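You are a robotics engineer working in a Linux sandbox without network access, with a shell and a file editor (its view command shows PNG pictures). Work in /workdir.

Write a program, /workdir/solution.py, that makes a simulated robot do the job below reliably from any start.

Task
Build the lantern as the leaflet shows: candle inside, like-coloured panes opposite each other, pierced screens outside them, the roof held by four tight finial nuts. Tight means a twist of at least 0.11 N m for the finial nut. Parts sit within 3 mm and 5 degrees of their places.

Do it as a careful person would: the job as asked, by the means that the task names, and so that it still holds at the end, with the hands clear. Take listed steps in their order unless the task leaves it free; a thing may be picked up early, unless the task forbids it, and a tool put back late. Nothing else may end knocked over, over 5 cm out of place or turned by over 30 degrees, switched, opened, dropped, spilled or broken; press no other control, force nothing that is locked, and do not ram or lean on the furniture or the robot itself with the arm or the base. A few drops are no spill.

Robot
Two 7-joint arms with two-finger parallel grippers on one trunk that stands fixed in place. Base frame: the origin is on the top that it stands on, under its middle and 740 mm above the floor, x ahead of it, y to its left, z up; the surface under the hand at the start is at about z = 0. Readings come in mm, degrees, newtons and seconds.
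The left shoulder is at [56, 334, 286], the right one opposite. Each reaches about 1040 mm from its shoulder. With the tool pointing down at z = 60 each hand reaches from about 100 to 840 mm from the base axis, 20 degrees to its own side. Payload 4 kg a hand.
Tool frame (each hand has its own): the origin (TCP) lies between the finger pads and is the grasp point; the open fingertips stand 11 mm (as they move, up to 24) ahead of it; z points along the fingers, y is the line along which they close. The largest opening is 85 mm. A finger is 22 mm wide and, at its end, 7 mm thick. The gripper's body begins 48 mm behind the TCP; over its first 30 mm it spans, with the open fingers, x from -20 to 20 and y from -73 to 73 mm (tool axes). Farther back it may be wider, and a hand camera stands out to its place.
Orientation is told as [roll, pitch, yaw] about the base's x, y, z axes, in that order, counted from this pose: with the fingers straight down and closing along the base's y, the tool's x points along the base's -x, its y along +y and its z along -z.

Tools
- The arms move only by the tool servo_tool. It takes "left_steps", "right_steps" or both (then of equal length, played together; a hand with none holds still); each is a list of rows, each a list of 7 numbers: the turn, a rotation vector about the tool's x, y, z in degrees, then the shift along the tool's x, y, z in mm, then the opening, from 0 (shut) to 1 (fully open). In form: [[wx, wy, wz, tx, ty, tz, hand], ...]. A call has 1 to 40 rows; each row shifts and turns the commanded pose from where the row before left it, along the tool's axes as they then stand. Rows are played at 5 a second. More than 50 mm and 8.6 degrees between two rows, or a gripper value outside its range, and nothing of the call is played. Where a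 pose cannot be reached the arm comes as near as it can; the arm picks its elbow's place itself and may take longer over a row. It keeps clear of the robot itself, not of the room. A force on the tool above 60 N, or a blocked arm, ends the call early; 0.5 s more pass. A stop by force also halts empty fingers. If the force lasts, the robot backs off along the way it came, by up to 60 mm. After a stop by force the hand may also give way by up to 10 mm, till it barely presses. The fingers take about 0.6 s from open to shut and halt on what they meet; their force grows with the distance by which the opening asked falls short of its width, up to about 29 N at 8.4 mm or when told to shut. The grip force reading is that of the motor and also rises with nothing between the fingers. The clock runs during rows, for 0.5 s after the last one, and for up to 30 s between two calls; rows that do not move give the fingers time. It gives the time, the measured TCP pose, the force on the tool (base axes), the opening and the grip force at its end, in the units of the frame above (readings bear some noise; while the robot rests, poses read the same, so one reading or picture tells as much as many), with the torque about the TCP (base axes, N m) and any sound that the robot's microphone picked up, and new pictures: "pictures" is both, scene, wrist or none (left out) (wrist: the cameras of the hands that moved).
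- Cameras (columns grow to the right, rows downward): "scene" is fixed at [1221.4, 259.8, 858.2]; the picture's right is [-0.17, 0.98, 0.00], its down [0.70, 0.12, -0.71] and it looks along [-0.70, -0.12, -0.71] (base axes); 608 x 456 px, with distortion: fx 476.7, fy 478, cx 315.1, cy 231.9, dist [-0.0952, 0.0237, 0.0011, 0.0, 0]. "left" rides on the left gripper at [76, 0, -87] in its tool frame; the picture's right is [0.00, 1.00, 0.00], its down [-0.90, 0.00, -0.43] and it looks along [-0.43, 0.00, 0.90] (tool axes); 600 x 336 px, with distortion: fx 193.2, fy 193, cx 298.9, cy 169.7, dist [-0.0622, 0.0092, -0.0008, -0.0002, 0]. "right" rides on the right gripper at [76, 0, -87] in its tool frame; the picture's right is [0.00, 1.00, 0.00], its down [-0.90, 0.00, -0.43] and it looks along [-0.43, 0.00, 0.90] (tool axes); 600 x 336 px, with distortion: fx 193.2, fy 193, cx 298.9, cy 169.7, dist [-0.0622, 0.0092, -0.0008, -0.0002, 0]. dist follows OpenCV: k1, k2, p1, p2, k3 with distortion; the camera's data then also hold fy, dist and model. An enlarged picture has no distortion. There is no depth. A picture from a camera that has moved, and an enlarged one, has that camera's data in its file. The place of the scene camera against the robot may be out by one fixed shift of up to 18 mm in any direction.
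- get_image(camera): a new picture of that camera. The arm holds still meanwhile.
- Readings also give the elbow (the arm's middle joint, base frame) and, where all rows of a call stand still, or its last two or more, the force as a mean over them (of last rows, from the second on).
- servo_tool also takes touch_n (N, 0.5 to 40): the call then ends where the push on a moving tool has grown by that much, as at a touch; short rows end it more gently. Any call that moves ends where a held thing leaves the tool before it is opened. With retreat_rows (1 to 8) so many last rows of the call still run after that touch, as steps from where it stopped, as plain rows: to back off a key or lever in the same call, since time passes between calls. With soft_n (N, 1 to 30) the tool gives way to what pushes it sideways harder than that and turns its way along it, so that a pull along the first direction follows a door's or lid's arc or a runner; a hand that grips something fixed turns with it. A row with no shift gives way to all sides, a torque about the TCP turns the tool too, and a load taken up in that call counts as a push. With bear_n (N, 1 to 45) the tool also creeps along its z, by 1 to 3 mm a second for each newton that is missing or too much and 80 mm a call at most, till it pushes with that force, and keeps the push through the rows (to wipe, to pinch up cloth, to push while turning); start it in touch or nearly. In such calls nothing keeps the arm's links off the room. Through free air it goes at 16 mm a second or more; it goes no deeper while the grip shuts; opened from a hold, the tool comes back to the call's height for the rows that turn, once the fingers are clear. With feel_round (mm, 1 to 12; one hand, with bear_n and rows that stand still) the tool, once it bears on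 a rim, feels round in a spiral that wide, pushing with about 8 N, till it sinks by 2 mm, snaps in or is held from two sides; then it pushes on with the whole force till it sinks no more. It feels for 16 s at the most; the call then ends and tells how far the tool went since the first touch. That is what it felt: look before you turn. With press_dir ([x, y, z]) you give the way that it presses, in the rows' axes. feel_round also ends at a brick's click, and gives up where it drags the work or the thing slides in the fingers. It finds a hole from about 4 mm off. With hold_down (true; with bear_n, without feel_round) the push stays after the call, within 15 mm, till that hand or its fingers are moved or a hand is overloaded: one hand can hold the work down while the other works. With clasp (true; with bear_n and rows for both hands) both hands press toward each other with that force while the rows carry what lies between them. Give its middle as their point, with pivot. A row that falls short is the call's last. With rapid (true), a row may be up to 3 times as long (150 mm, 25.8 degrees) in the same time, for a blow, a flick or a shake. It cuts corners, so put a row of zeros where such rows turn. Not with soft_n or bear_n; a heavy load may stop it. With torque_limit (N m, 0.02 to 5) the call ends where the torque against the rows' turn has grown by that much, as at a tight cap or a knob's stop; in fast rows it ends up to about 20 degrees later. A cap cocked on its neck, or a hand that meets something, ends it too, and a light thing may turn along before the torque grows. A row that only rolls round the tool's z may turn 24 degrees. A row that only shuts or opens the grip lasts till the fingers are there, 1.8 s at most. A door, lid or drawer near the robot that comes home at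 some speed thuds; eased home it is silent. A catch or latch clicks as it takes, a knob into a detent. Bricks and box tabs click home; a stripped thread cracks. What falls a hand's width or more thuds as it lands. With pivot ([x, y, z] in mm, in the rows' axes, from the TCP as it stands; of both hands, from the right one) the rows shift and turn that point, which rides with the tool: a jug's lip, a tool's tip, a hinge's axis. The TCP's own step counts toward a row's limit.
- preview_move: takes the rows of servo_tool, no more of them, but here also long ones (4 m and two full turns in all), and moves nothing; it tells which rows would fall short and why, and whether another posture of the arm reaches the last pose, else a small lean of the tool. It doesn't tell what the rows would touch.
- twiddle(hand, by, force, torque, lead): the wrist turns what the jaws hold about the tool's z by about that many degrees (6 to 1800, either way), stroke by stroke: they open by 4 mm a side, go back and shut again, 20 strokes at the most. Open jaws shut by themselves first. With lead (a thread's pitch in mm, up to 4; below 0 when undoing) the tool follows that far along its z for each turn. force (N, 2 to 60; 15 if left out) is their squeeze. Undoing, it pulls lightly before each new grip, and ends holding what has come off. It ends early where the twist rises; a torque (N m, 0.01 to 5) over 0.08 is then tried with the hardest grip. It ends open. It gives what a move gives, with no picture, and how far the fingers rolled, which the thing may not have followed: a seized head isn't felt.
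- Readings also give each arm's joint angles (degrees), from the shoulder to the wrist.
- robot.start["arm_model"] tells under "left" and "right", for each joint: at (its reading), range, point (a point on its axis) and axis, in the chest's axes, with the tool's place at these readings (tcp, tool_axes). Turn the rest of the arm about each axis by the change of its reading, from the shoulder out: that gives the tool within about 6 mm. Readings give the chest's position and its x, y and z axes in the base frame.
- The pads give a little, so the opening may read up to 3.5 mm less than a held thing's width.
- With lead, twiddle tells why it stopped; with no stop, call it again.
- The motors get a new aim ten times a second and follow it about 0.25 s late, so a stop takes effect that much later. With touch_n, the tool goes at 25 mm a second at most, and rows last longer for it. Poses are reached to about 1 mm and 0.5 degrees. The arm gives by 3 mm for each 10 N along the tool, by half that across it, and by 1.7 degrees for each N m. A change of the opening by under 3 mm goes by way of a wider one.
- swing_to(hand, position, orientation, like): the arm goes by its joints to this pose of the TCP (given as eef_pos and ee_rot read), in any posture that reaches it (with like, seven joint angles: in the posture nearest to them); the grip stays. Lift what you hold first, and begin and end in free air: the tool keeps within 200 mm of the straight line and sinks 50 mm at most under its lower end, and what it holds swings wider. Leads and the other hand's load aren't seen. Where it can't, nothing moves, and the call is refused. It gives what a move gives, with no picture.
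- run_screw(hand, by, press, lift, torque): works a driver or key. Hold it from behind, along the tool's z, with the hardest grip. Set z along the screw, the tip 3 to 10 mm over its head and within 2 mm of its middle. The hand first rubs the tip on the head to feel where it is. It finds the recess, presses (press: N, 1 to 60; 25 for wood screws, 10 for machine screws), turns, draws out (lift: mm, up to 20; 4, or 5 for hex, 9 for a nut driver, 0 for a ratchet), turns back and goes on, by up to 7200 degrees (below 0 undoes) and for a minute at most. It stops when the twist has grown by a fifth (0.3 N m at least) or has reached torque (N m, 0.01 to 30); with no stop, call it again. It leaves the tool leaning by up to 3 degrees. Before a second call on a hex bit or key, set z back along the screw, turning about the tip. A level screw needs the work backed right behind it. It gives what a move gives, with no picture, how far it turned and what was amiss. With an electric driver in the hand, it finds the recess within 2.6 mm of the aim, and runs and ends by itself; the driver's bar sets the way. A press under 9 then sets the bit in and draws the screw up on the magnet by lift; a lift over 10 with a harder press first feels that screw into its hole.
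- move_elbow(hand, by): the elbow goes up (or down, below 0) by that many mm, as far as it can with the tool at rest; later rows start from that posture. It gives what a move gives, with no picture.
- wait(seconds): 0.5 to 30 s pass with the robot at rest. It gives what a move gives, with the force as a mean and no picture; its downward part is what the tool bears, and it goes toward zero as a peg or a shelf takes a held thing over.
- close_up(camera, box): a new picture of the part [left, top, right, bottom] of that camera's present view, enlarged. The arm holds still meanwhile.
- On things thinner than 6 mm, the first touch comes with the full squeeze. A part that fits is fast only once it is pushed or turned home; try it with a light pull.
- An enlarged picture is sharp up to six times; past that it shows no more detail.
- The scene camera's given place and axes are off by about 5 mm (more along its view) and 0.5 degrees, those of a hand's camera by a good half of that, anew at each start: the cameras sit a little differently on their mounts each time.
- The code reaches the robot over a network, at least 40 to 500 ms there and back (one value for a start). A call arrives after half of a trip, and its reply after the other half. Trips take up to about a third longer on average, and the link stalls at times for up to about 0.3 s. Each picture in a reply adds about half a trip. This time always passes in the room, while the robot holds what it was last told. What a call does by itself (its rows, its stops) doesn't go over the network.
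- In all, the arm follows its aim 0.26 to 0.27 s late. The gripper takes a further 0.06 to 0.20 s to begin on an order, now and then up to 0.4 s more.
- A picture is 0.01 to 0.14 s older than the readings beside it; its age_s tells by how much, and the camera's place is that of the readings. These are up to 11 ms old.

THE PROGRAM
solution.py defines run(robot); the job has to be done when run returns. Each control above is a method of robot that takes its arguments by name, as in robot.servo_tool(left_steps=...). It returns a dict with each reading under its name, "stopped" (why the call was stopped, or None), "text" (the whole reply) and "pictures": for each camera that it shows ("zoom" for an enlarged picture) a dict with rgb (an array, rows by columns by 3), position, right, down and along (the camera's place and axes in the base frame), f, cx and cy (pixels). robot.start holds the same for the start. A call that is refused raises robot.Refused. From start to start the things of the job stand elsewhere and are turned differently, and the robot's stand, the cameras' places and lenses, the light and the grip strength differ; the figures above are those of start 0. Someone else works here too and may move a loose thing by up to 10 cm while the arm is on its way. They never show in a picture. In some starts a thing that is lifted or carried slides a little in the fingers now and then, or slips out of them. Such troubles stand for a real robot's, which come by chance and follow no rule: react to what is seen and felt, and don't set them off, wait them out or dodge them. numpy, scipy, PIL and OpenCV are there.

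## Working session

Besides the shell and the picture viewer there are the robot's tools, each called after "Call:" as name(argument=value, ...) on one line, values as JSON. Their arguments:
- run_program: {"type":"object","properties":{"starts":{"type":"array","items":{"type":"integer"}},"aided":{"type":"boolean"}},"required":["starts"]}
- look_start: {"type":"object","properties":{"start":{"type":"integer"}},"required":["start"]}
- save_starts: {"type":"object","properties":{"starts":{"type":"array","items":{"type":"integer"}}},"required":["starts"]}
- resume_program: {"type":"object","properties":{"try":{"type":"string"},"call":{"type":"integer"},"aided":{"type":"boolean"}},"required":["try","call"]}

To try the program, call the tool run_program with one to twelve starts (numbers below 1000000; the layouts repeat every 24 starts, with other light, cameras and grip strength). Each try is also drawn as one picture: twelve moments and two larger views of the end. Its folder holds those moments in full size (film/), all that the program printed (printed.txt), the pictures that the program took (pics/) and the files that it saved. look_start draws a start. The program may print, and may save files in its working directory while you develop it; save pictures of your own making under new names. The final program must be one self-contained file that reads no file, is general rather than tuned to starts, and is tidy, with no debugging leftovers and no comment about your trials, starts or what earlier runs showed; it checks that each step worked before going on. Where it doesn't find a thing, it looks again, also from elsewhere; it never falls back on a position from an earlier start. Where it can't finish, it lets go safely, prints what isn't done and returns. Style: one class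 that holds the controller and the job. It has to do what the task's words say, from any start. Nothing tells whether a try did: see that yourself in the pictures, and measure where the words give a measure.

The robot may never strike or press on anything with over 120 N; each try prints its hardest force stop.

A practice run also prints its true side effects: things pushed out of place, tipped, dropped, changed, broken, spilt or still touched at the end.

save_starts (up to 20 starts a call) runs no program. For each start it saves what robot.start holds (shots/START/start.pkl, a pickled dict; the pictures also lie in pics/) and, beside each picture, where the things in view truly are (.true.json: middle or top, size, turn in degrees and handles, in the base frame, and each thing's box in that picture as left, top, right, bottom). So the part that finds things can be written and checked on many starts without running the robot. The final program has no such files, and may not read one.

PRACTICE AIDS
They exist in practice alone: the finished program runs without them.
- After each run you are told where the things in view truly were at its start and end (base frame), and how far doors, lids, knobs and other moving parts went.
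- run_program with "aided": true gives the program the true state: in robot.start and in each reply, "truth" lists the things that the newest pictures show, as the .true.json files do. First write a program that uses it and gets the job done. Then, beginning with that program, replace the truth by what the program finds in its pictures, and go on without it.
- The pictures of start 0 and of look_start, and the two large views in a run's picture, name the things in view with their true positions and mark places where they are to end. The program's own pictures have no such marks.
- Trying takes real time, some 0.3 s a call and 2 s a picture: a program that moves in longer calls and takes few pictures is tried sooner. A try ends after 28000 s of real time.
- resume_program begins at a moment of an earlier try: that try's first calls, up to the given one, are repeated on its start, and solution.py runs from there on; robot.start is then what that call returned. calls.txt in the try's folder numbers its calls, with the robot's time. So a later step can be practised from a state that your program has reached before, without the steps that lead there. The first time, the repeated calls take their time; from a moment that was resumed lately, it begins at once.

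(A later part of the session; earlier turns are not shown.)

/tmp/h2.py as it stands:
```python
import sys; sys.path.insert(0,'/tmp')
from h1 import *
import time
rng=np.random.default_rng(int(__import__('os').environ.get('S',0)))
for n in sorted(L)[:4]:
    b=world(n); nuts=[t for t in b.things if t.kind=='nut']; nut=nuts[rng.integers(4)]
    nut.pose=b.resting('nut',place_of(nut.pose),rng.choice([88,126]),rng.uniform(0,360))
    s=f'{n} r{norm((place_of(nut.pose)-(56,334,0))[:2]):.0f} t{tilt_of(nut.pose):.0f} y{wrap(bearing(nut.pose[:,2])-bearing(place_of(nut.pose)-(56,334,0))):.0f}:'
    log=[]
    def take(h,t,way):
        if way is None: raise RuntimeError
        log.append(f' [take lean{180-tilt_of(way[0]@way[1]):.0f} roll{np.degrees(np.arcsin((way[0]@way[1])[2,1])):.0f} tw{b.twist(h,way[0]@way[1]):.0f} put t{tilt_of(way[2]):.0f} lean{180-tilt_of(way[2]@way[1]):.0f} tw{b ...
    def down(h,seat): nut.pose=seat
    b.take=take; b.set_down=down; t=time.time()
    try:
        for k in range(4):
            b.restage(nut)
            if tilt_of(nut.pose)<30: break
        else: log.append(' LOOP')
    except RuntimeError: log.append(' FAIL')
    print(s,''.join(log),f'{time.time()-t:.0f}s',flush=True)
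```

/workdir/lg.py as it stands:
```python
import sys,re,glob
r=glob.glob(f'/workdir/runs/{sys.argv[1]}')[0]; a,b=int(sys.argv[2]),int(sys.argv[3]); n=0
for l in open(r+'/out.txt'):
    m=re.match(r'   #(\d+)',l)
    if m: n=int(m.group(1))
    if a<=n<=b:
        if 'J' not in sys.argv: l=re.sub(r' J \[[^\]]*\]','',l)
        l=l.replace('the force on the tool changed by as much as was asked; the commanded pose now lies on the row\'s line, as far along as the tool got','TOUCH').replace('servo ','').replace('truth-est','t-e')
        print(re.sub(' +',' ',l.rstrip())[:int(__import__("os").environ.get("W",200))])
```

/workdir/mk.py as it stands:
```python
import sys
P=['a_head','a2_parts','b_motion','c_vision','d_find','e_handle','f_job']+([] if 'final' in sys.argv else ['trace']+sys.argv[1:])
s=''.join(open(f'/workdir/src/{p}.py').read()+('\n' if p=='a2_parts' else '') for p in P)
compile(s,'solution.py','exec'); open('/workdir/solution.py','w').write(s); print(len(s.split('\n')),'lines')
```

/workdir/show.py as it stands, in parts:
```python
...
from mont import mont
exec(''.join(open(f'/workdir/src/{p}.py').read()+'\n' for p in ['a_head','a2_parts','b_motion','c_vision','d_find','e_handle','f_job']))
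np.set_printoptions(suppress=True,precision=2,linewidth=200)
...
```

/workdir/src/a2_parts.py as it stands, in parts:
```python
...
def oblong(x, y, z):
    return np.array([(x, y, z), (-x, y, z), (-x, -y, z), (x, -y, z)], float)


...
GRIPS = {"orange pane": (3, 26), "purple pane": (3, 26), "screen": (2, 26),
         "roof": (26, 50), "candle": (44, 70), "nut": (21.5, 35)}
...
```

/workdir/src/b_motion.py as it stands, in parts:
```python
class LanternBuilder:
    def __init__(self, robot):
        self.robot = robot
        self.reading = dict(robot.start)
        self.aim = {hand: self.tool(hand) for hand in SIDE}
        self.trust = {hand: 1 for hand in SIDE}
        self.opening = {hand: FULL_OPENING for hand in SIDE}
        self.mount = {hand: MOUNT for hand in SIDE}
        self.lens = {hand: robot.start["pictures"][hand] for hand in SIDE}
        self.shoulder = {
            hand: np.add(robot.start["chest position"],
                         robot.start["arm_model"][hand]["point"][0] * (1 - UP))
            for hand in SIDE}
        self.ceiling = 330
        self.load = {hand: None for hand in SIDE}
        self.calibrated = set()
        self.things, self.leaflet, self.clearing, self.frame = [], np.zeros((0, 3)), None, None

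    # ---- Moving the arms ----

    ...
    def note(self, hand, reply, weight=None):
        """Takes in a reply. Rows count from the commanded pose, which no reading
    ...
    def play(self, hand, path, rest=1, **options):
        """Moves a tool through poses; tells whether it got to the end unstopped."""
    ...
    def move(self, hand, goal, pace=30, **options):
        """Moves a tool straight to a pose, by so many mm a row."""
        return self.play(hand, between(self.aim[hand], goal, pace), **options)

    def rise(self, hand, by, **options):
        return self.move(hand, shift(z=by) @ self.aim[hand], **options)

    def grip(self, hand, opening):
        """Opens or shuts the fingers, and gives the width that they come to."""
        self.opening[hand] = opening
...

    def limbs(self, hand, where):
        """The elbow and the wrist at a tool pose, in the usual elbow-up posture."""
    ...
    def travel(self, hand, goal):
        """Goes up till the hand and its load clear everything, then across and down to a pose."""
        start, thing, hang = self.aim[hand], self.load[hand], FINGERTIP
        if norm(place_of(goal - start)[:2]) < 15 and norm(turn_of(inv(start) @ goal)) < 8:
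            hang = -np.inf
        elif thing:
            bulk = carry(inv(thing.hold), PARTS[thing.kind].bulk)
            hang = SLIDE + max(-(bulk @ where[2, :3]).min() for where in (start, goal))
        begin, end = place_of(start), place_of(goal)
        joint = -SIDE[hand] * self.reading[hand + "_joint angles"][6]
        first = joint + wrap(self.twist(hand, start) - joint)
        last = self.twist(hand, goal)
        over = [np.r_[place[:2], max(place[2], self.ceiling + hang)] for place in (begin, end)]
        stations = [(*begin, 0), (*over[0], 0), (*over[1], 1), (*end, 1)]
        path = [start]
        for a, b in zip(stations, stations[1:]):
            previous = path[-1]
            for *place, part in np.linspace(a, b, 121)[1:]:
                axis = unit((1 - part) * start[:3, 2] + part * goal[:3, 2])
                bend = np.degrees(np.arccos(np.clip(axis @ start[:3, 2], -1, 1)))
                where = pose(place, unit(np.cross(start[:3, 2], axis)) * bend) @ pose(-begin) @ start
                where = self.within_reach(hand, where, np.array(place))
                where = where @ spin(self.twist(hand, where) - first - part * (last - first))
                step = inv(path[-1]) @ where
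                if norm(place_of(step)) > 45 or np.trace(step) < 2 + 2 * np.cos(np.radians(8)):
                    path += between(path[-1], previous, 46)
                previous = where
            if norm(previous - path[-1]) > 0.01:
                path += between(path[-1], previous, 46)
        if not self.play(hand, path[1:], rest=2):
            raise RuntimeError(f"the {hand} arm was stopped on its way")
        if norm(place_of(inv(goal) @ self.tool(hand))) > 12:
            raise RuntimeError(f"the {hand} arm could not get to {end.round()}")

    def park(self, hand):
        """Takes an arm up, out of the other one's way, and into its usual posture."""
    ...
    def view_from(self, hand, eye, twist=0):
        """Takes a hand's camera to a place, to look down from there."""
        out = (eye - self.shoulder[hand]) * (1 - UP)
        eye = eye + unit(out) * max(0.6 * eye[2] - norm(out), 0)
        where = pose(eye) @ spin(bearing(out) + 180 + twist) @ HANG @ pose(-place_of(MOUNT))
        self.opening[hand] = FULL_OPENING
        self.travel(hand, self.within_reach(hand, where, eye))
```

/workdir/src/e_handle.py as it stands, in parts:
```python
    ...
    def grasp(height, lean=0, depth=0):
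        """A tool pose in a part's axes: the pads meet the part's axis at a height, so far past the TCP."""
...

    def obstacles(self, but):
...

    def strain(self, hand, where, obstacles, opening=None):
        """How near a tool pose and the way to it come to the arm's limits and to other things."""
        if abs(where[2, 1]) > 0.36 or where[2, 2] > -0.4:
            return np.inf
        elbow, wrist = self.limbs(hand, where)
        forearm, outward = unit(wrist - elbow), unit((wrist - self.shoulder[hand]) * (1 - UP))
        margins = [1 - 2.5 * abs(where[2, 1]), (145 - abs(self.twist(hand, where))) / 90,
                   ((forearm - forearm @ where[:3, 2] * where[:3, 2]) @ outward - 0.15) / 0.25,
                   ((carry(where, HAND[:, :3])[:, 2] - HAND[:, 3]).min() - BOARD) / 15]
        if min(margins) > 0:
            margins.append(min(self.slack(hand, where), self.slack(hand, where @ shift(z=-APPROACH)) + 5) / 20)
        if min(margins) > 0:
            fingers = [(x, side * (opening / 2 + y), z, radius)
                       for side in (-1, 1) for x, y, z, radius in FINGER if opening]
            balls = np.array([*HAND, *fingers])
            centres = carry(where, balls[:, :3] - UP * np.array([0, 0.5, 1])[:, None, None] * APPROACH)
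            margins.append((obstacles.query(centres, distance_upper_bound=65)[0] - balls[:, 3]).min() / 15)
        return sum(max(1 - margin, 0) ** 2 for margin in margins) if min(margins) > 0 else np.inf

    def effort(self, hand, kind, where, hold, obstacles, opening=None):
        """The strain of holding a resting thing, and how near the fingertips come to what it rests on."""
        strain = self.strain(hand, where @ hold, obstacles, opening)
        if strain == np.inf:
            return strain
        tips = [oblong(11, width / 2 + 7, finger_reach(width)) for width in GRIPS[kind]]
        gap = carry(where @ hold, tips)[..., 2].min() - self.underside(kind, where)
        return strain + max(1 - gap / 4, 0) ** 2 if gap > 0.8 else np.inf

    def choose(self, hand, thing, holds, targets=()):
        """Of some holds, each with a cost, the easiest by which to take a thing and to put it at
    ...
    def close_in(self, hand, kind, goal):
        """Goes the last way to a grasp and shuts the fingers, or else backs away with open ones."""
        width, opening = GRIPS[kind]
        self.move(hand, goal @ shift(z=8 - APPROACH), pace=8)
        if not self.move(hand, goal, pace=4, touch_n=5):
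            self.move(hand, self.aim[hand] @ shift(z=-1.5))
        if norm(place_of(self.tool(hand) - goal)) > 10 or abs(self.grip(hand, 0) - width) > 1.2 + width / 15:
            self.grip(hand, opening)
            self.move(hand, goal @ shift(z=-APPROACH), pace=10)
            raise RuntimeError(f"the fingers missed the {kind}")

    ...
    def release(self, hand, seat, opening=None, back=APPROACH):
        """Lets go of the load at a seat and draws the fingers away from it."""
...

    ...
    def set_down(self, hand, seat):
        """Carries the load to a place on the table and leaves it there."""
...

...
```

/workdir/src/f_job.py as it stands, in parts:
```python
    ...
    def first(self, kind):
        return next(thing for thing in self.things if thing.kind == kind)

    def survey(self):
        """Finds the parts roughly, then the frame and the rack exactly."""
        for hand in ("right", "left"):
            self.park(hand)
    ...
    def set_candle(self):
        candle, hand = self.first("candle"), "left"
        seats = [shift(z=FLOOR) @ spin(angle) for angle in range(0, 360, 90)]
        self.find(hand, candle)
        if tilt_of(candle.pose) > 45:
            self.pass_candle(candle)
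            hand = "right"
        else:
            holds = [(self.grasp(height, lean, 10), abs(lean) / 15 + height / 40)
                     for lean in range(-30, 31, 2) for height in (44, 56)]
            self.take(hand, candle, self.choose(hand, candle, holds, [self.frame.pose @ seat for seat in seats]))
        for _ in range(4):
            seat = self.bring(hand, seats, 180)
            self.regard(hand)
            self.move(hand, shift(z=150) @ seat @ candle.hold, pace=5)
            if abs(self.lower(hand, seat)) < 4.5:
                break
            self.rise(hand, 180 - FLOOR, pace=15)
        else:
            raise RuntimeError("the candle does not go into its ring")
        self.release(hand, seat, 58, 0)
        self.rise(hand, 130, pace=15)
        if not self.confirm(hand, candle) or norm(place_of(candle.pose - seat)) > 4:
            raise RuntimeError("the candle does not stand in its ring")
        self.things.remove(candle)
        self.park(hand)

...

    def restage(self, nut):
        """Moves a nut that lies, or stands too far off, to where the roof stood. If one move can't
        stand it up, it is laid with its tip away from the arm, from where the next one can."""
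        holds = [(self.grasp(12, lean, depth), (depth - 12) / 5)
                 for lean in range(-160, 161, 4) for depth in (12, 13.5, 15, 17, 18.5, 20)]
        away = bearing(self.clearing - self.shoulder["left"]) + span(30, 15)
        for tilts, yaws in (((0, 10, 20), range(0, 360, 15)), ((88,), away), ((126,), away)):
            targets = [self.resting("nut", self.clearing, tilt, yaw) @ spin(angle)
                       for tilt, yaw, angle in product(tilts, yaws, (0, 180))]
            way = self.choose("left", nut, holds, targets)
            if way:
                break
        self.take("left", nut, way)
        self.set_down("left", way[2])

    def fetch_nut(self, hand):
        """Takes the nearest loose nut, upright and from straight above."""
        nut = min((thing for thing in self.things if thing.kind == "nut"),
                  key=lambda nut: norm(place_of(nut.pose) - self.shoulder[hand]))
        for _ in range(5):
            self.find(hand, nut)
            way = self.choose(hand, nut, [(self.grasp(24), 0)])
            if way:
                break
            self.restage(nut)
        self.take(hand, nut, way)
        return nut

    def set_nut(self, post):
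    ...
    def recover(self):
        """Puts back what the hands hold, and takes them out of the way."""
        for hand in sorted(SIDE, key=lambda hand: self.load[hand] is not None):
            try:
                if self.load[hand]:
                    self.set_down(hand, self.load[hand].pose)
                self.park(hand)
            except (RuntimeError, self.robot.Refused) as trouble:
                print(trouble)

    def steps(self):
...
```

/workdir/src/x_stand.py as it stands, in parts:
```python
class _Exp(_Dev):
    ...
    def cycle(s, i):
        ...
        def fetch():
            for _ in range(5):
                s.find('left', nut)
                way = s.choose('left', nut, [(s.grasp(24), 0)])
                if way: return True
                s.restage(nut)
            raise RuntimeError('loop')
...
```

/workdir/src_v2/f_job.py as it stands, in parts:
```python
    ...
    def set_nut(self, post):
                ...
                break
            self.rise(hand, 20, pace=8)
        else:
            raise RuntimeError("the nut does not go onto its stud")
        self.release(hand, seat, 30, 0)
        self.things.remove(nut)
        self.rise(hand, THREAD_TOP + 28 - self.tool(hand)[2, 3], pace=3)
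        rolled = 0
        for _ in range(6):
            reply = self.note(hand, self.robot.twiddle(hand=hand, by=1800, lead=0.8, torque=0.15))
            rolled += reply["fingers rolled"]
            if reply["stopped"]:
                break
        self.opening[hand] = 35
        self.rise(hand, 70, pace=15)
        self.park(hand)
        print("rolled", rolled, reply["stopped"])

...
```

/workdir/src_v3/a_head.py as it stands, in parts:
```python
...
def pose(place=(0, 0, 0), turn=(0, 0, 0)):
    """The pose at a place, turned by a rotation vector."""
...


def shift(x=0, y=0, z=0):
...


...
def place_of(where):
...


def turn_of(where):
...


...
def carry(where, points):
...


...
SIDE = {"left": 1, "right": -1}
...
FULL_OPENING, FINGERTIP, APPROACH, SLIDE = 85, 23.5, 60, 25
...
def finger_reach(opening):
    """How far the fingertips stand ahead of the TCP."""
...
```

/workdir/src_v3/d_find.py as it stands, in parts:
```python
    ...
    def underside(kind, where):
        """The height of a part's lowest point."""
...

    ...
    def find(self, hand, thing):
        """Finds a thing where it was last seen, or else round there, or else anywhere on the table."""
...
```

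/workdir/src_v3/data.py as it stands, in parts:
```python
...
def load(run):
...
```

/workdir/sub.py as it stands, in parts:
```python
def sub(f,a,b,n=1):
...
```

View /workdir/pics/m.png

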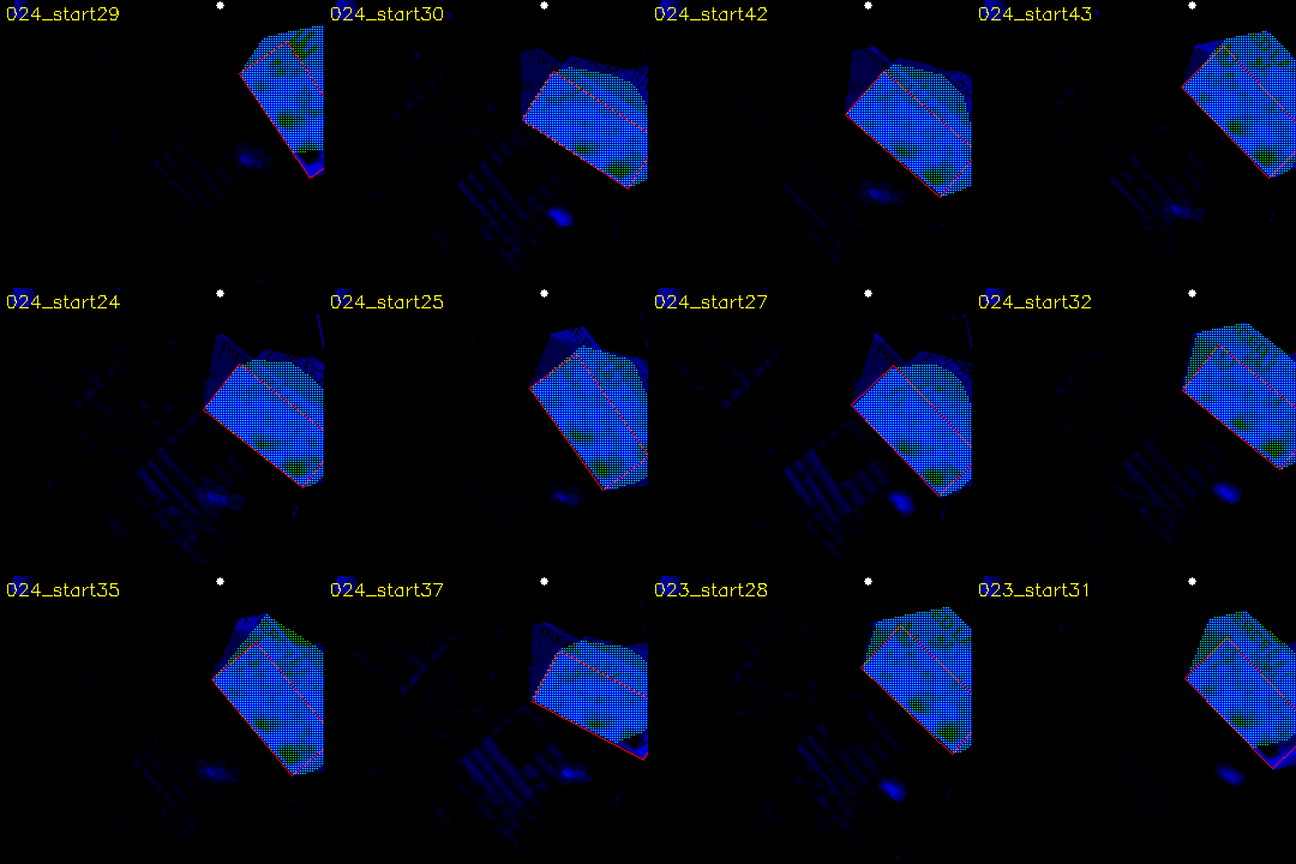

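```bash
cd /workdir && W=170 python3 lg.py 024_start32 120 129 | grep -v "match\|HELD\|AFTER"; echo;  W=170 python3 lg.py 024_start32 425 459 | grep -v "HELD\|AFTER"; grep -n leant runs/022_start5/out.txt runs/024_start4[23]/out.txt | cut -c1-200
```

```text
 #120 271s l [575.3, 357.6, 297.6] [0.0, 0.1, -176.8] o 84.9 F [0.8, 0.7, 0.2]
 inspect left nut True [675. 249. 8.] y0.0 t0.0
 nut t-e [1. 0. 0.] yaw 2.0 tilt 0 0.0
 choose nut ('take tw-120 lean48 hold', '[13.7 0. 24.4] y180.0 t132.0', 'put [536.5 287. 18.8] y-120.0 t88.0 tw45 lean40') 1.6s
 #122 281s l [675.6, 307.1, 74.9] [0.0, 47.8, 89.8] o 35.4 F [-0.7, -0.2, -0.5]
 confirm nut True [0.1 0.1 0. ]
 nut t-e [ 0.8 -0.1 0. ] yaw 2.0 tilt 0 0.0
 #124 283s l [675.3, 301.5, 67.6] [-0.1, 47.8, 89.8] o 35.4 F [-0.2, 0.2, 0.4]
 #125 287s l [673.5, 263.0, 32.1] [0.0, 47.8, 89.8] o 35.4 F [-0.2, 0.6, 0.4]
 #126 289s l [673.6, 263.1, 32.3] [0.0, 48.3, 89.8] o 0.0 F [-0.5, 0.0, 0.0]
 #127 290s l [673.6, 263.1, 32.3] [0.0, 48.3, 89.8] o 34.8 F [-0.7, -0.8, 0.3]
 #128 293s l [676.1, 307.0, 73.2] [0.0, 48.3, 89.8] o 34.8 F [1.2, 0.3, -1.4]
cycle 0: the fingers missed the nut
 #129 299s l [441.4, 399.5, 375.5] [0.2, -0.3, -179.9] o 34.8 F [-0.4, 0.2, 0.9]

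 #426 965s l [709.0, 169.2, 46.5] [-0.2, -30.0, 73.7] o 0.0 F [0.0, 0.1, 0.3] stopped in row 4 (left hand): the held thing left the tool; the commanded pose is now the me
cycle 1: the nut slipped out of the fingers
 #427 970s l [442.1, 400.3, 376.0] [0.0, 0.0, 179.8] o 0.0 F [0.3, -0.2, 0.2]
 #428 972s r [338.6, -368.6, 375.5] [0.2, -0.1, -180.0] o 58.4 F [-0.5, -0.3, -0.1]
STEP cycle 1
STEP fetch 1 # 428
 #429 975s l [577.3, 111.8, 296.9] [-0.1, -0.3, 157.1] o 85.1 F [0.1, 0.5, 0.3]
 #431 978s l [621.9, 300.2, 296.4] [-0.1, -0.2, 176.8] o 85.1 F [0.3, -0.4, 0.5]
 match #430 nut 0.13 [743.7 210.9 27.5] y41.8 t126.0
 match #432 nut 0.00 [743.7 210.9 27.5] y41.8 t126.0
 inspect left nut False [716.2 191.8 19.5] y-109.5 t126.0
 nut t-e [ 43.9 -13.3 4.3] yaw 3.5 tilt 0 126.0
STEP sweep ['left'] # 432 cpu 149
 #433 983s l [690.2, 200.7, 374.0] [0.2, 9.1, 168.4] o 85.1 F [-0.7, -0.3, 0.1]
 #435 986s l [609.1, 272.1, 384.5] [-0.1, 0.1, 173.8] o 85.1 F [0.4, 0.0, 0.1]
 #437 989s l [544.5, 204.2, 382.8] [0.0, 0.0, 165.5] o 85.1 F [0.0, -0.1, -0.7]
 #439 992s l [611.1, 135.7, 381.8] [0.0, 0.1, 160.8] o 85.1 F [0.6, -0.4, 0.3]
 #441 995s l [701.0, 97.5, 289.8] [-0.2, 7.0, 159.8] o 85.1 F [0.6, 0.1, 0.4]
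 #443 998s l [631.0, 293.6, 297.3] [0.1, -0.1, 176.5] o 85.1 F [-0.6, 0.5, -0.3]
 match #442 nut 0.77 [774.5 180. 19.5] y-34.3 t126.0
 match #444 nut 0.69 [774.5 180. 19.5] y-34.3 t126.0
 inspect left nut True [774.5 180. 19.5] y-34.3 t126.0
 nut t-e [ 0.6 0.2 -0.7] yaw -2.7 tilt 126 126.0
 choose nut None 0.1s
STEP restage [] # 444 cpu 154
 choose nut None 1.7s
 choose nut None 1.6s
 choose nut None 1.6s
cycle 1: the nut can't be taken where it is
 #445 1009s l [440.2, 399.2, 375.4] [0.2, -0.1, -179.8] o 85.1 F [1.2, -1.0, 0.1]
 #446 1010s r [338.6, -368.5, 375.5] [0.2, -0.1, -180.0] o 58.4 F [-0.4, -0.1, 0.4]
STEP cycle 1
STEP fetch 1 # 446
 #447 1014s l [631.6, 113.6, 298.2] [0.1, 0.0, 159.2] o 85.1 F [0.0, -0.2, -0.3]
 #449 1017s l [671.4, 304.5, 298.4] [0.0, 0.0, 177.7] o 85.1 F [0.4, -0.3, 0.6]
 match #448 nut 0.76 [756. 166.5 0. ] y0.0 t0.0
 match #450 nut 0.78 [756. 166.5 0. ] y0.0 t0.0
 inspect left nut True [756. 166.5 0. ] y0.0 t0.0
 nut t-e [0. 0.5 0. ] yaw 4.0 tilt 0 0.0
 choose nut None 0.1s
STEP restage [] # 450 cpu 162
 choose nut ('take tw22 lean4 hold', '[ 1. 0. 27.] y180.0 t176.0', 'put [544. 300. 8.] y180.0 t0.0 tw33 lean4') 5.4s
 #451 1028s l [749.7, 165.0, 86.6] [0.2, 4.1, -180.0] o 34.9 F [0.2, 0.1, -0.8]
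 match #452 nut 0.73 [756.4 166.7 0. ] y180.0 t0.0
 confirm nut True [0. 0.1 0. ]
 nut t-e [0. 0.4 0. ] yaw 4.0 tilt 0 0.0
 #453 1030s l [751.1, 164.9, 79.1] [0.2, 4.1, -180.0] o 34.9 F [-0.1, 0.1, -1.0]
 #454 1033s l [753.4, 166.3, 43.7] [0.1, 4.1, -180.0] o 34.9 F [-0.3, 1.0, -0.5] stopped in row 12 (left hand): TOUCH
 #455 1035s l [753.0, 167.4, 45.9] [0.2, 4.1, -180.0] o 34.9 F [0.9, -0.3, -0.7]
 #456 1036s l [752.9, 167.3, 45.7] [0.2, 4.1, -180.0] o 34.9 F [0.5, -0.2, 0.1]
 #457 1038s l [751.2, 165.4, 87.5] [-0.3, 4.1, 180.0] o 34.9 F [0.5, 0.2, 0.8]
cycle 1: the fingers missed the nut
 #458 1043s l [440.0, 399.6, 378.1] [0.0, -0.1, -179.9] o 34.9 F [-0.6, 0.8, -1.0]
 #459 1044s r [338.6, -368.5, 375.5] [0.2, -0.1, -180.0] o 58.4 F [1.0, 0.4, 1.5]
Not done: cycle 1, cycle 2, cycle 3
runs/022_start5/out.txt:523:   #327 730s servo l [509.5, 317.4, 32.0] [0.1, 54.2, 60.1] o 21.0 F [-0.7, -0.1, -0.1] J [-41  80 -52  66  11  84 122] the left upper arm leant on something, up to 11 N | 
runs/022_start5/out.txt:525:   #328 731s servo l [509.6, 317.5, 32.1] [0.1, 54.1, 60.1] o 34.9 F [0.4, -0.2, 0.7] J [-41  80 -52  66  11  84 122] the left upper arm leant on something, up to 7 N
runs/022_start5/out.txt:526:   #329 733s servo l [533.5, 359.2, 66.9] [0.1, 54.2, 60.1] o 34.9 F [0.0, -0.4, 0.0] J [-40  80 -52  55  11  95 123] the left upper arm leant on something, up to 6 N
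runs/024_start42/out.txt:389:   #238 522s servo l [578.7, 253.1, 48.1] [3.0, 63.9, 58.3] o 21.1 F [0.4, -0.2, -0.9] J [-18  86 -24  34 -20 108 131] the left upper arm leant on something, up to 14 N
runs/024_start42/out.txt:390:   #239 526s servo l [579.7, 253.3, 36.7] [2.1, 63.4, 57.5] o 21.1 F [-0.5, -0.3, 0.3] J [-18  86 -24  34 -20 107 132] the left upper arm leant on something, up to 40 N | 
runs/024_start42/out.txt:392:   #240 527s servo l [580.4, 253.4, 36.6] [2.1, 63.4, 57.6] o 35.6 F [-0.8, 0.6, 0.7] J [-18  87 -24  33 -20 107 132] the left upper arm leant on something, up to 43 N | h
runs/024_start42/out.txt:393:   #241 530s servo l [591.0, 267.1, 64.3] [0.5, 62.2, 56.3] o 35.6 F [-0.5, 0.2, 0.2] J [-19  85 -24  31 -20 110 131] the left upper arm leant on something, up to 69 N | h
runs/024_start43/out.txt:185:   #124 280s servo l [555.8, 251.4, 31.7] [-0.9, 62.9, 59.4] o 21.4 F [0.2, 0.7, 0.2] J [-26  82 -33  51 -13  93 132] the left upper arm leant on something, up to 22 N
runs/024_start43/out.txt:187:   #125 281s servo l [556.3, 251.9, 32.5] [-0.5, 63.0, 59.7] o 35.4 F [-0.2, -0.7, 0.3] J [-26  82 -33  51 -13  93 131] the left upper arm leant on something, up to 27 N |
runs/024_start43/out.txt:188:   #126 284s servo l [572.7, 287.2, 67.2] [-1.9, 62.0, 58.7] o 35.4 F [0.0, -0.6, 0.4] J [-27  81 -34  45 -13 100 130] the left upper arm leant on something, up to 50 N | 
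```

```bash
cd /workdir && cp -r src src_v4 && cat sub.py && python3 - <<'E'
from sub import sub
sub('b_motion',"""        self.things, self.leaflet, self.clearing, self.frame = [], np.zeros((0, 3)), None, None
""","""        self.things, self.leaflet, self.clearing, self.frame = [], np.zeros((0, 3)), None, None
        self.misses = []
""")
sub('b_motion',"""            previous = path[-1]
            for *place""","""            previous, leg = path[-1], len(path)
            for *place""")
sub('b_motion',"""        if not self.play(hand, path[1:], rest=2):
            raise RuntimeError(f"the {hand} arm was stopped on its way")
        if norm(place_of(inv(goal) @ self.tool(hand))) > 12:
            raise RuntimeError(f"the {hand} arm could not get to {end.round()}")
""","""        if self.limbs(hand, goal)[0][2] < 500:
            self.follow(hand, path[:leg])
            self.note(hand, self.robot.move_elbow(hand=hand, by=200))
            path = path[leg - 1:]
        self.follow(hand, path)

    def follow(self, hand, path):
        \"\"\"Moves a tool along a free path, from its first pose to its last.\"\"\"
        if not self.play(hand, path[1:], rest=2):
            raise RuntimeError(f"the {hand} arm was stopped on its way")
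        if norm(place_of(self.tool(hand) - path[-1])) > 12:
            raise RuntimeError(f"the {hand} arm could not get to {place_of(path[-1]).round()}")
""")
sub('b_motion','''"""Goes up till the hand and its load clear everything, then across and down to a pose."""''',
'''"""Goes up till the hand and its load clear everything, then across and down to a pose.
        An elbow that will come low is first raised as far as it goes."""''')
sub('b_motion',"""        self.opening[hand] = FULL_OPENING
        self.travel(hand, self.within""","""        self.opening[hand] = 0 if self.load[hand] else FULL_OPENING
        self.travel(hand, self.within""")
sub('e_handle',"""            margins.append((obstacles.query(centres, distance_upper_bound=65)[0] - balls[:, 3]).min() / 15)
""","""            links = np.linspace((self.shoulder[hand], elbow), (elbow, wrist), 8)[1:]
            for points, radii in ((centres, balls[:, 3]), (links, (72, 45))):
                margins.append((obstacles.query(points, distance_upper_bound=90)[0] - radii).min() / 15)
""")
sub('e_handle',"""        \"\"\"The strain of holding a resting thing, and how near the fingertips come to what it rests on.\"\"\"
        strain = self.strain(hand, where @ hold, obstacles, opening)
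        if strain == np.inf:
            return strain
        tips = [oblong(11, width / 2 + 7, finger_reach(width)) for width in GRIPS[kind]]
        gap = carry(where @ hold, tips)[..., 2].min() - self.underside(kind, where)
        return strain + max(1 - gap / 4, 0) ** 2 if gap > 0.8 else np.inf
""","""        \"\"\"The strain of holding a resting thing, how near the fingertips come to what
        it rests on, and how often the fingers have missed when they came that way.\"\"\"
        tool = where @ hold
        strain = self.strain(hand, tool, obstacles, opening)
        if strain == np.inf:
            return strain
        tips = [oblong(11, width / 2 + 7, finger_reach(width)) for width in GRIPS[kind]]
        gap = carry(tool, tips)[..., 2].min() - self.underside(kind, where)
        misses = sum(norm(place_of(miss - tool)) < 20 and norm(turn_of(inv(miss) @ tool)) < 35 for miss in self.misses)
        return strain + max(1 - gap / 4, 0) ** 2 + 3 * misses if gap > 0.8 else np.inf
""")
sub('e_handle',"""            self.grip(hand, opening)
            self.move(hand, goal @ shift(z=-APPROACH), pace=10)
""","""            self.misses.append(goal)
            self.grip(hand, opening)
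            self.move(hand, goal @ shift(z=-APPROACH), pace=10)
""")
sub('f_job',"""        return next(thing for thing in self.things if thing.kind == kind)
""","""        return next(thing for thing in self.things if thing.kind == kind)

    def strike_off(self, thing):
        self.things = [other for other in self.things if other is not thing]
""")
import re
s=open('src/f_job.py').read(); s=re.sub(r'self\.things\.remove\((\w+)\)',r'self.strike_off(\1)',s); open('src/f_job.py','w').write(s)
sub('f_job',"""        \"\"\"Takes the nearest loose nut, upright and from straight above.\"\"\"
        nut = min((thing for thing in self.things if thing.kind == "nut"),
                  key=lambda nut: norm(place_of(nut.pose) - self.shoulder[hand]))
        for _ in range(5):
            self.find(hand, nut)
            way = self.choose(hand, nut, [(self.grasp(24), 0)])
            if way:
                break
            self.restage(nut)
        self.take(hand, nut, way)
        return nut
""","""        \"\"\"Takes the nearest loose nut, upright and from straight above. One that is hemmed in waits.\"\"\"
        nuts = [thing for thing in self.things if thing.kind == "nut"]
        for nut in sorted(nuts, key=lambda nut: norm(place_of(nut.pose) - self.shoulder[hand])):
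            for _ in range(5):
                self.find(hand, nut)
                way = self.choose(hand, nut, [(self.grasp(24), 0)])
                if way:
                    self.take(hand, nut, way)
                    return nut
                if not self.restage(hand, nut):
                    break
        raise RuntimeError("no nut can be taken")
""")
sub('f_job',"""    def restage(self, nut):
        \"\"\"Moves a nut that lies, or stands too far off, to where the roof stood. If one move can't
        stand it up, it is laid with its tip away from the arm, from where the next one can.\"\"\"
""","""    def restage(self, hand, nut):
        \"\"\"Moves a nut that lies, or stands too far off, to where the roof stood, and tells whether it could.
        If one move can't stand it up, it is laid with its tip away from the arm, from where the next can.\"\"\"
""")
sub('f_job',"""self.clearing - self.shoulder["left"]) + span""","""self.clearing - self.shoulder[hand]) + span""")
sub('f_job',"""            way = self.choose("left", nut, holds, targets)
            if way:
                break
        self.take("left", nut, way)
        self.set_down("left", way[2])
""","""            way = self.choose(hand, nut, holds, targets)
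            if way:
                self.take(hand, nut, way)
                self.set_down(hand, way[2])
                return True
        return False
""")
sub('f_job',"""        \"\"\"Puts back what the hands hold, and takes them out of the way.\"\"\"
        for hand in sorted(SIDE, key=lambda hand: self.load[hand] is not None):
            try:
                if self.load[hand]:
                    self.set_down(hand, self.load[hand].pose)
                self.park(hand)
            except (RuntimeError, self.robot.Refused) as trouble:
                print(trouble)
""","""        \"\"\"Puts back what the hands hold, or failing that puts it down, and takes them out of the way.\"\"\"
        for hand in sorted(SIDE, key=lambda hand: self.load[hand] is not None):
            for last in (False, False, True):
                try:
                    if self.load[hand] and last:
                        self.rise(hand, -self.aim[hand][2, 3], pace=5, touch_n=5)
                        self.release(hand, self.tool(hand) @ inv(self.load[hand].hold))
                    elif self.load[hand]:
                        self.set_down(hand, self.load[hand].pose)
                    self.park(hand)
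                    break
                except (RuntimeError, self.robot.Refused) as trouble:
                    print(trouble)
""")
sub('f_job',"""            for _ in range(4):
                try:
                    step()""","""            for _ in range(6):
                try:
                    step()""")
sub('x_stand',"s.restage(nut)","s.restage('left', nut) or 1/0")
E
python3 mk.py x_stand
cat > /tmp/h1.py <<'E'
import sys; sys.argv=['x']; sys.path.insert(0,'/workdir')
from show import *
L=pickle.load(open('/tmp/L.pkl','rb'))
def world(n):
    things,leaf=pickle.loads(pickle.dumps(L[n]))
    b=LanternBuilder.__new__(LanternBuilder); b.shoulder={'left':np.array([56,334,286.]),'right':np.array([56,-334,286.])}
    b.things=things; b.leaflet=leaf; b.frame=b.first('frame'); b.frame.kind='lantern'; roof=b.first('roof'); b.clearing=place_of(roof.pose)
    b.things=[t for t in things if t.kind not in('roof','candle')]; b.ceiling=232; b.misses=[]
    return b
E
sed -i 's/sorted(L)\[:4\]/sorted(L)/; s/b.restage(nut)/b.restage("left",nut) or take(0,0,None)/' /tmp/h2.py; (S=1 python3 /tmp/h2.py > /tmp/o1 & S=2 python3 /tmp/h2.py > /tmp/o2; wait; cat /tmp/o1 /tmp/o2)
```

```text
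def sub(f,a,b,n=1):
    p=f'/workdir/src/{f}.py'; s=open(p).read(); assert s.count(a)==n,(f,a,s.count(a)); open(p,'w').write(s.replace(a,b))
1274 lines
0 r703 t126 y-4:  [take lean6 roll0 tw4 put t126 lean6 tw-8] [take lean26 roll0 tw-10 put t88 lean12 tw61] [take lean28 roll0 tw20 put t20 lean40 tw-132] 14s
1 r579 t88 y-0:  [take lean0 roll0 tw16 put t88 lean0 tw-9] [take lean28 roll0 tw-12 put t20 lean40 tw-130] 11s
2 r658 t88 y162:  [take lean24 roll0 tw-1 put t20 lean44 tw-30] 4s
3 r678 t126 y153:  [take lean22 roll0 tw-23 put t88 lean16 tw-96] [take lean28 roll0 tw30 put t20 lean40 tw-130] 8s
4 r557 t126 y49:  [take lean26 roll0 tw44 put t88 lean12 tw-4] [take lean28 roll0 tw-7 put t20 lean40 tw-129] 12s
5 r550 t126 y-144:  [take lean13 roll8 tw32 put t126 lean10 tw-95] [take lean30 roll0 tw30 put t88 lean8 tw1] [take lean36 roll0 tw-5 put t0 lean52 tw-141] 25s
6 r799 t88 y-65:  [take lean22 roll-10 tw-72 put t88 lean20 tw90] [take lean20 roll0 tw32 put t20 lean48 tw142] 9s
7 r628 t88 y-179:  [take lean24 roll0 tw56 put t20 lean44 tw-25] 4s
8 r616 t88 y-178:  [take lean0 roll0 tw17 put t88 lean0 tw-125] [take lean28 roll0 tw31 put t20 lean40 tw-135] 11s
9 r748 t88 y104:  [take lean26 roll-10 tw-93 put t20 lean44 tw48] 4s
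10 r712 t126 y117:  [take lean26 roll0 tw101 put t88 lean12 tw-9] [take lean28 roll0 tw-11 put t20 lean40 tw-131] 10s
11 r650 t88 y25:  [take lean13 roll10 tw23 put t88 lean8 tw-9] [take lean28 roll0 tw-12 put t10 lean50 tw-132] 9s
12 r696 t126 y-86:  [take lean28 roll-8 tw-56 put t88 lean12 tw-6] [take lean24 roll0 tw-7 put t20 lean44 tw-135] 10s
13 r606 t126 y134:  [take lean22 roll0 tw-55 put t88 lean16 tw-94] [take lean28 roll0 tw30 put t20 lean40 tw-125] 12s
14 r715 t88 y5:  [take lean8 roll0 tw14 put t88 lean8 tw-10] [take lean28 roll0 tw-12 put t10 lean50 tw-132] 10s
17 r691 t126 y52:  [take lean22 roll16 tw50 put t88 lean24 tw115] [take lean28 roll0 tw30 put t20 lean40 tw-131] 11s
18 r640 t126 y-76:  [take lean22 roll0 tw-52 put t88 lean16 tw88] [take lean28 roll0 tw30 put t20 lean40 tw-130] 11s
20 r650 t126 y-6:  [take lean2 roll0 tw4 put t126 lean2 tw-7] [take lean26 roll0 tw-8 put t88 lean12 tw-7] [take lean32 roll0 tw-10 put t20 lean36 tw-130] 16s
21 r749 t88 y-152:  [take lean24 roll0 tw64 put t20 lean44 tw49] 5s
23 r744 t88 y30:  [take lean12 roll0 tw42 put t88 lean12 tw-7] [take lean28 roll0 tw-9 put t20 lean40 tw-131] 6s
0 r768 t88 y126:  [take lean36 roll0 tw-81 put t10 lean42 tw-28] 6s
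1 r655 t126 y41:  [take lean16 roll8 tw41 put t88 lean24 tw112] [take lean28 roll0 tw30 put t20 lean40 tw-130] 10s
2 r672 t126 y-82:  [take lean28 roll-8 tw-50 put t88 lean12 tw-9] [take lean28 roll0 tw-10 put t20 lean40 tw-131] 11s
3 r722 t88 y34:  [take lean8 roll0 tw44 put t88 lean8 tw-11] [take lean28 roll0 tw-13 put t20 lean40 tw-130] 10s
4 r564 t88 y-87:  [take lean40 roll0 tw-38 put t10 lean38 tw-127] 9s
5 r643 t126 y70:  [take lean31 roll8 tw56 put t88 lean8 tw0] [take lean36 roll0 tw-5 put t0 lean52 tw-141] 14s
6 r746 t88 y-105:  [take lean26 roll10 tw111 put t20 lean44 tw-37] 4s
7 r730 t88 y-132:  [take lean24 roll0 tw84 put t20 lean44 tw-25] 7s
8 r599 t126 y-78:  [take lean26 roll0 tw-46 put t88 lean12 tw-5] [take lean28 roll0 tw-8 put t20 lean40 tw-135] 14s
9 r698 t88 y94:  [take lean28 roll0 tw-101 put t20 lean40 tw50] 7s
10 r754 t88 y-166:  [take lean28 roll0 tw56 put t20 lean40 tw49] 4s
11 r718 t126 y-61:  [take lean22 roll-16 tw-42 put t88 lean24 tw113] [take lean28 roll0 tw30 put t10 lean50 tw-132] 13s
12 r718 t88 y-22:  [take lean8 roll0 tw-16 put t88 lean8 tw-5] [take lean24 roll0 tw-7 put t20 lean44 tw-135] 11s
13 r673 t88 y-109:  [take lean36 roll0 tw119 put t10 lean42 tw-33] 7s
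14 r721 t88 y54:  [take lean12 roll0 tw69 put t88 lean12 tw-10] [take lean28 roll0 tw-12 put t10 lean50 tw-132] 12s
17 r703 t88 y-20:  [take lean4 roll0 tw-13 put t88 lean4 tw-9] [take lean28 roll0 tw-11 put t20 lean40 tw-131] 8s
18 r721 t126 y-34:  [take lean10 roll0 tw-30 put t126 lean10 tw-10] [take lean26 roll0 tw-11 put t88 lean12 tw-10] [take lean28 roll0 tw-11 put t20 lean40 tw-130] 19s
20 r723 t126 y162:  [take lean26 roll0 tw-8 put t88 lean12 tw-99] [take lean28 roll0 tw31 put t20 lean40 tw-132] 9s
21 r710 t126 y-124:  [take lean22 roll0 tw90 put t88 lean16 tw-92] [take lean24 roll0 tw32 put t20 lean44 tw-131] 12s
23 r693 t126 y175:  [take lean26 roll0 tw29 put t88 lean12 tw-100] [take lean28 roll0 tw31 put t20 lean40 tw-131] 7s
```

```bash
cd /workdir && python3 mk.py
```

```text
1241 lines
```

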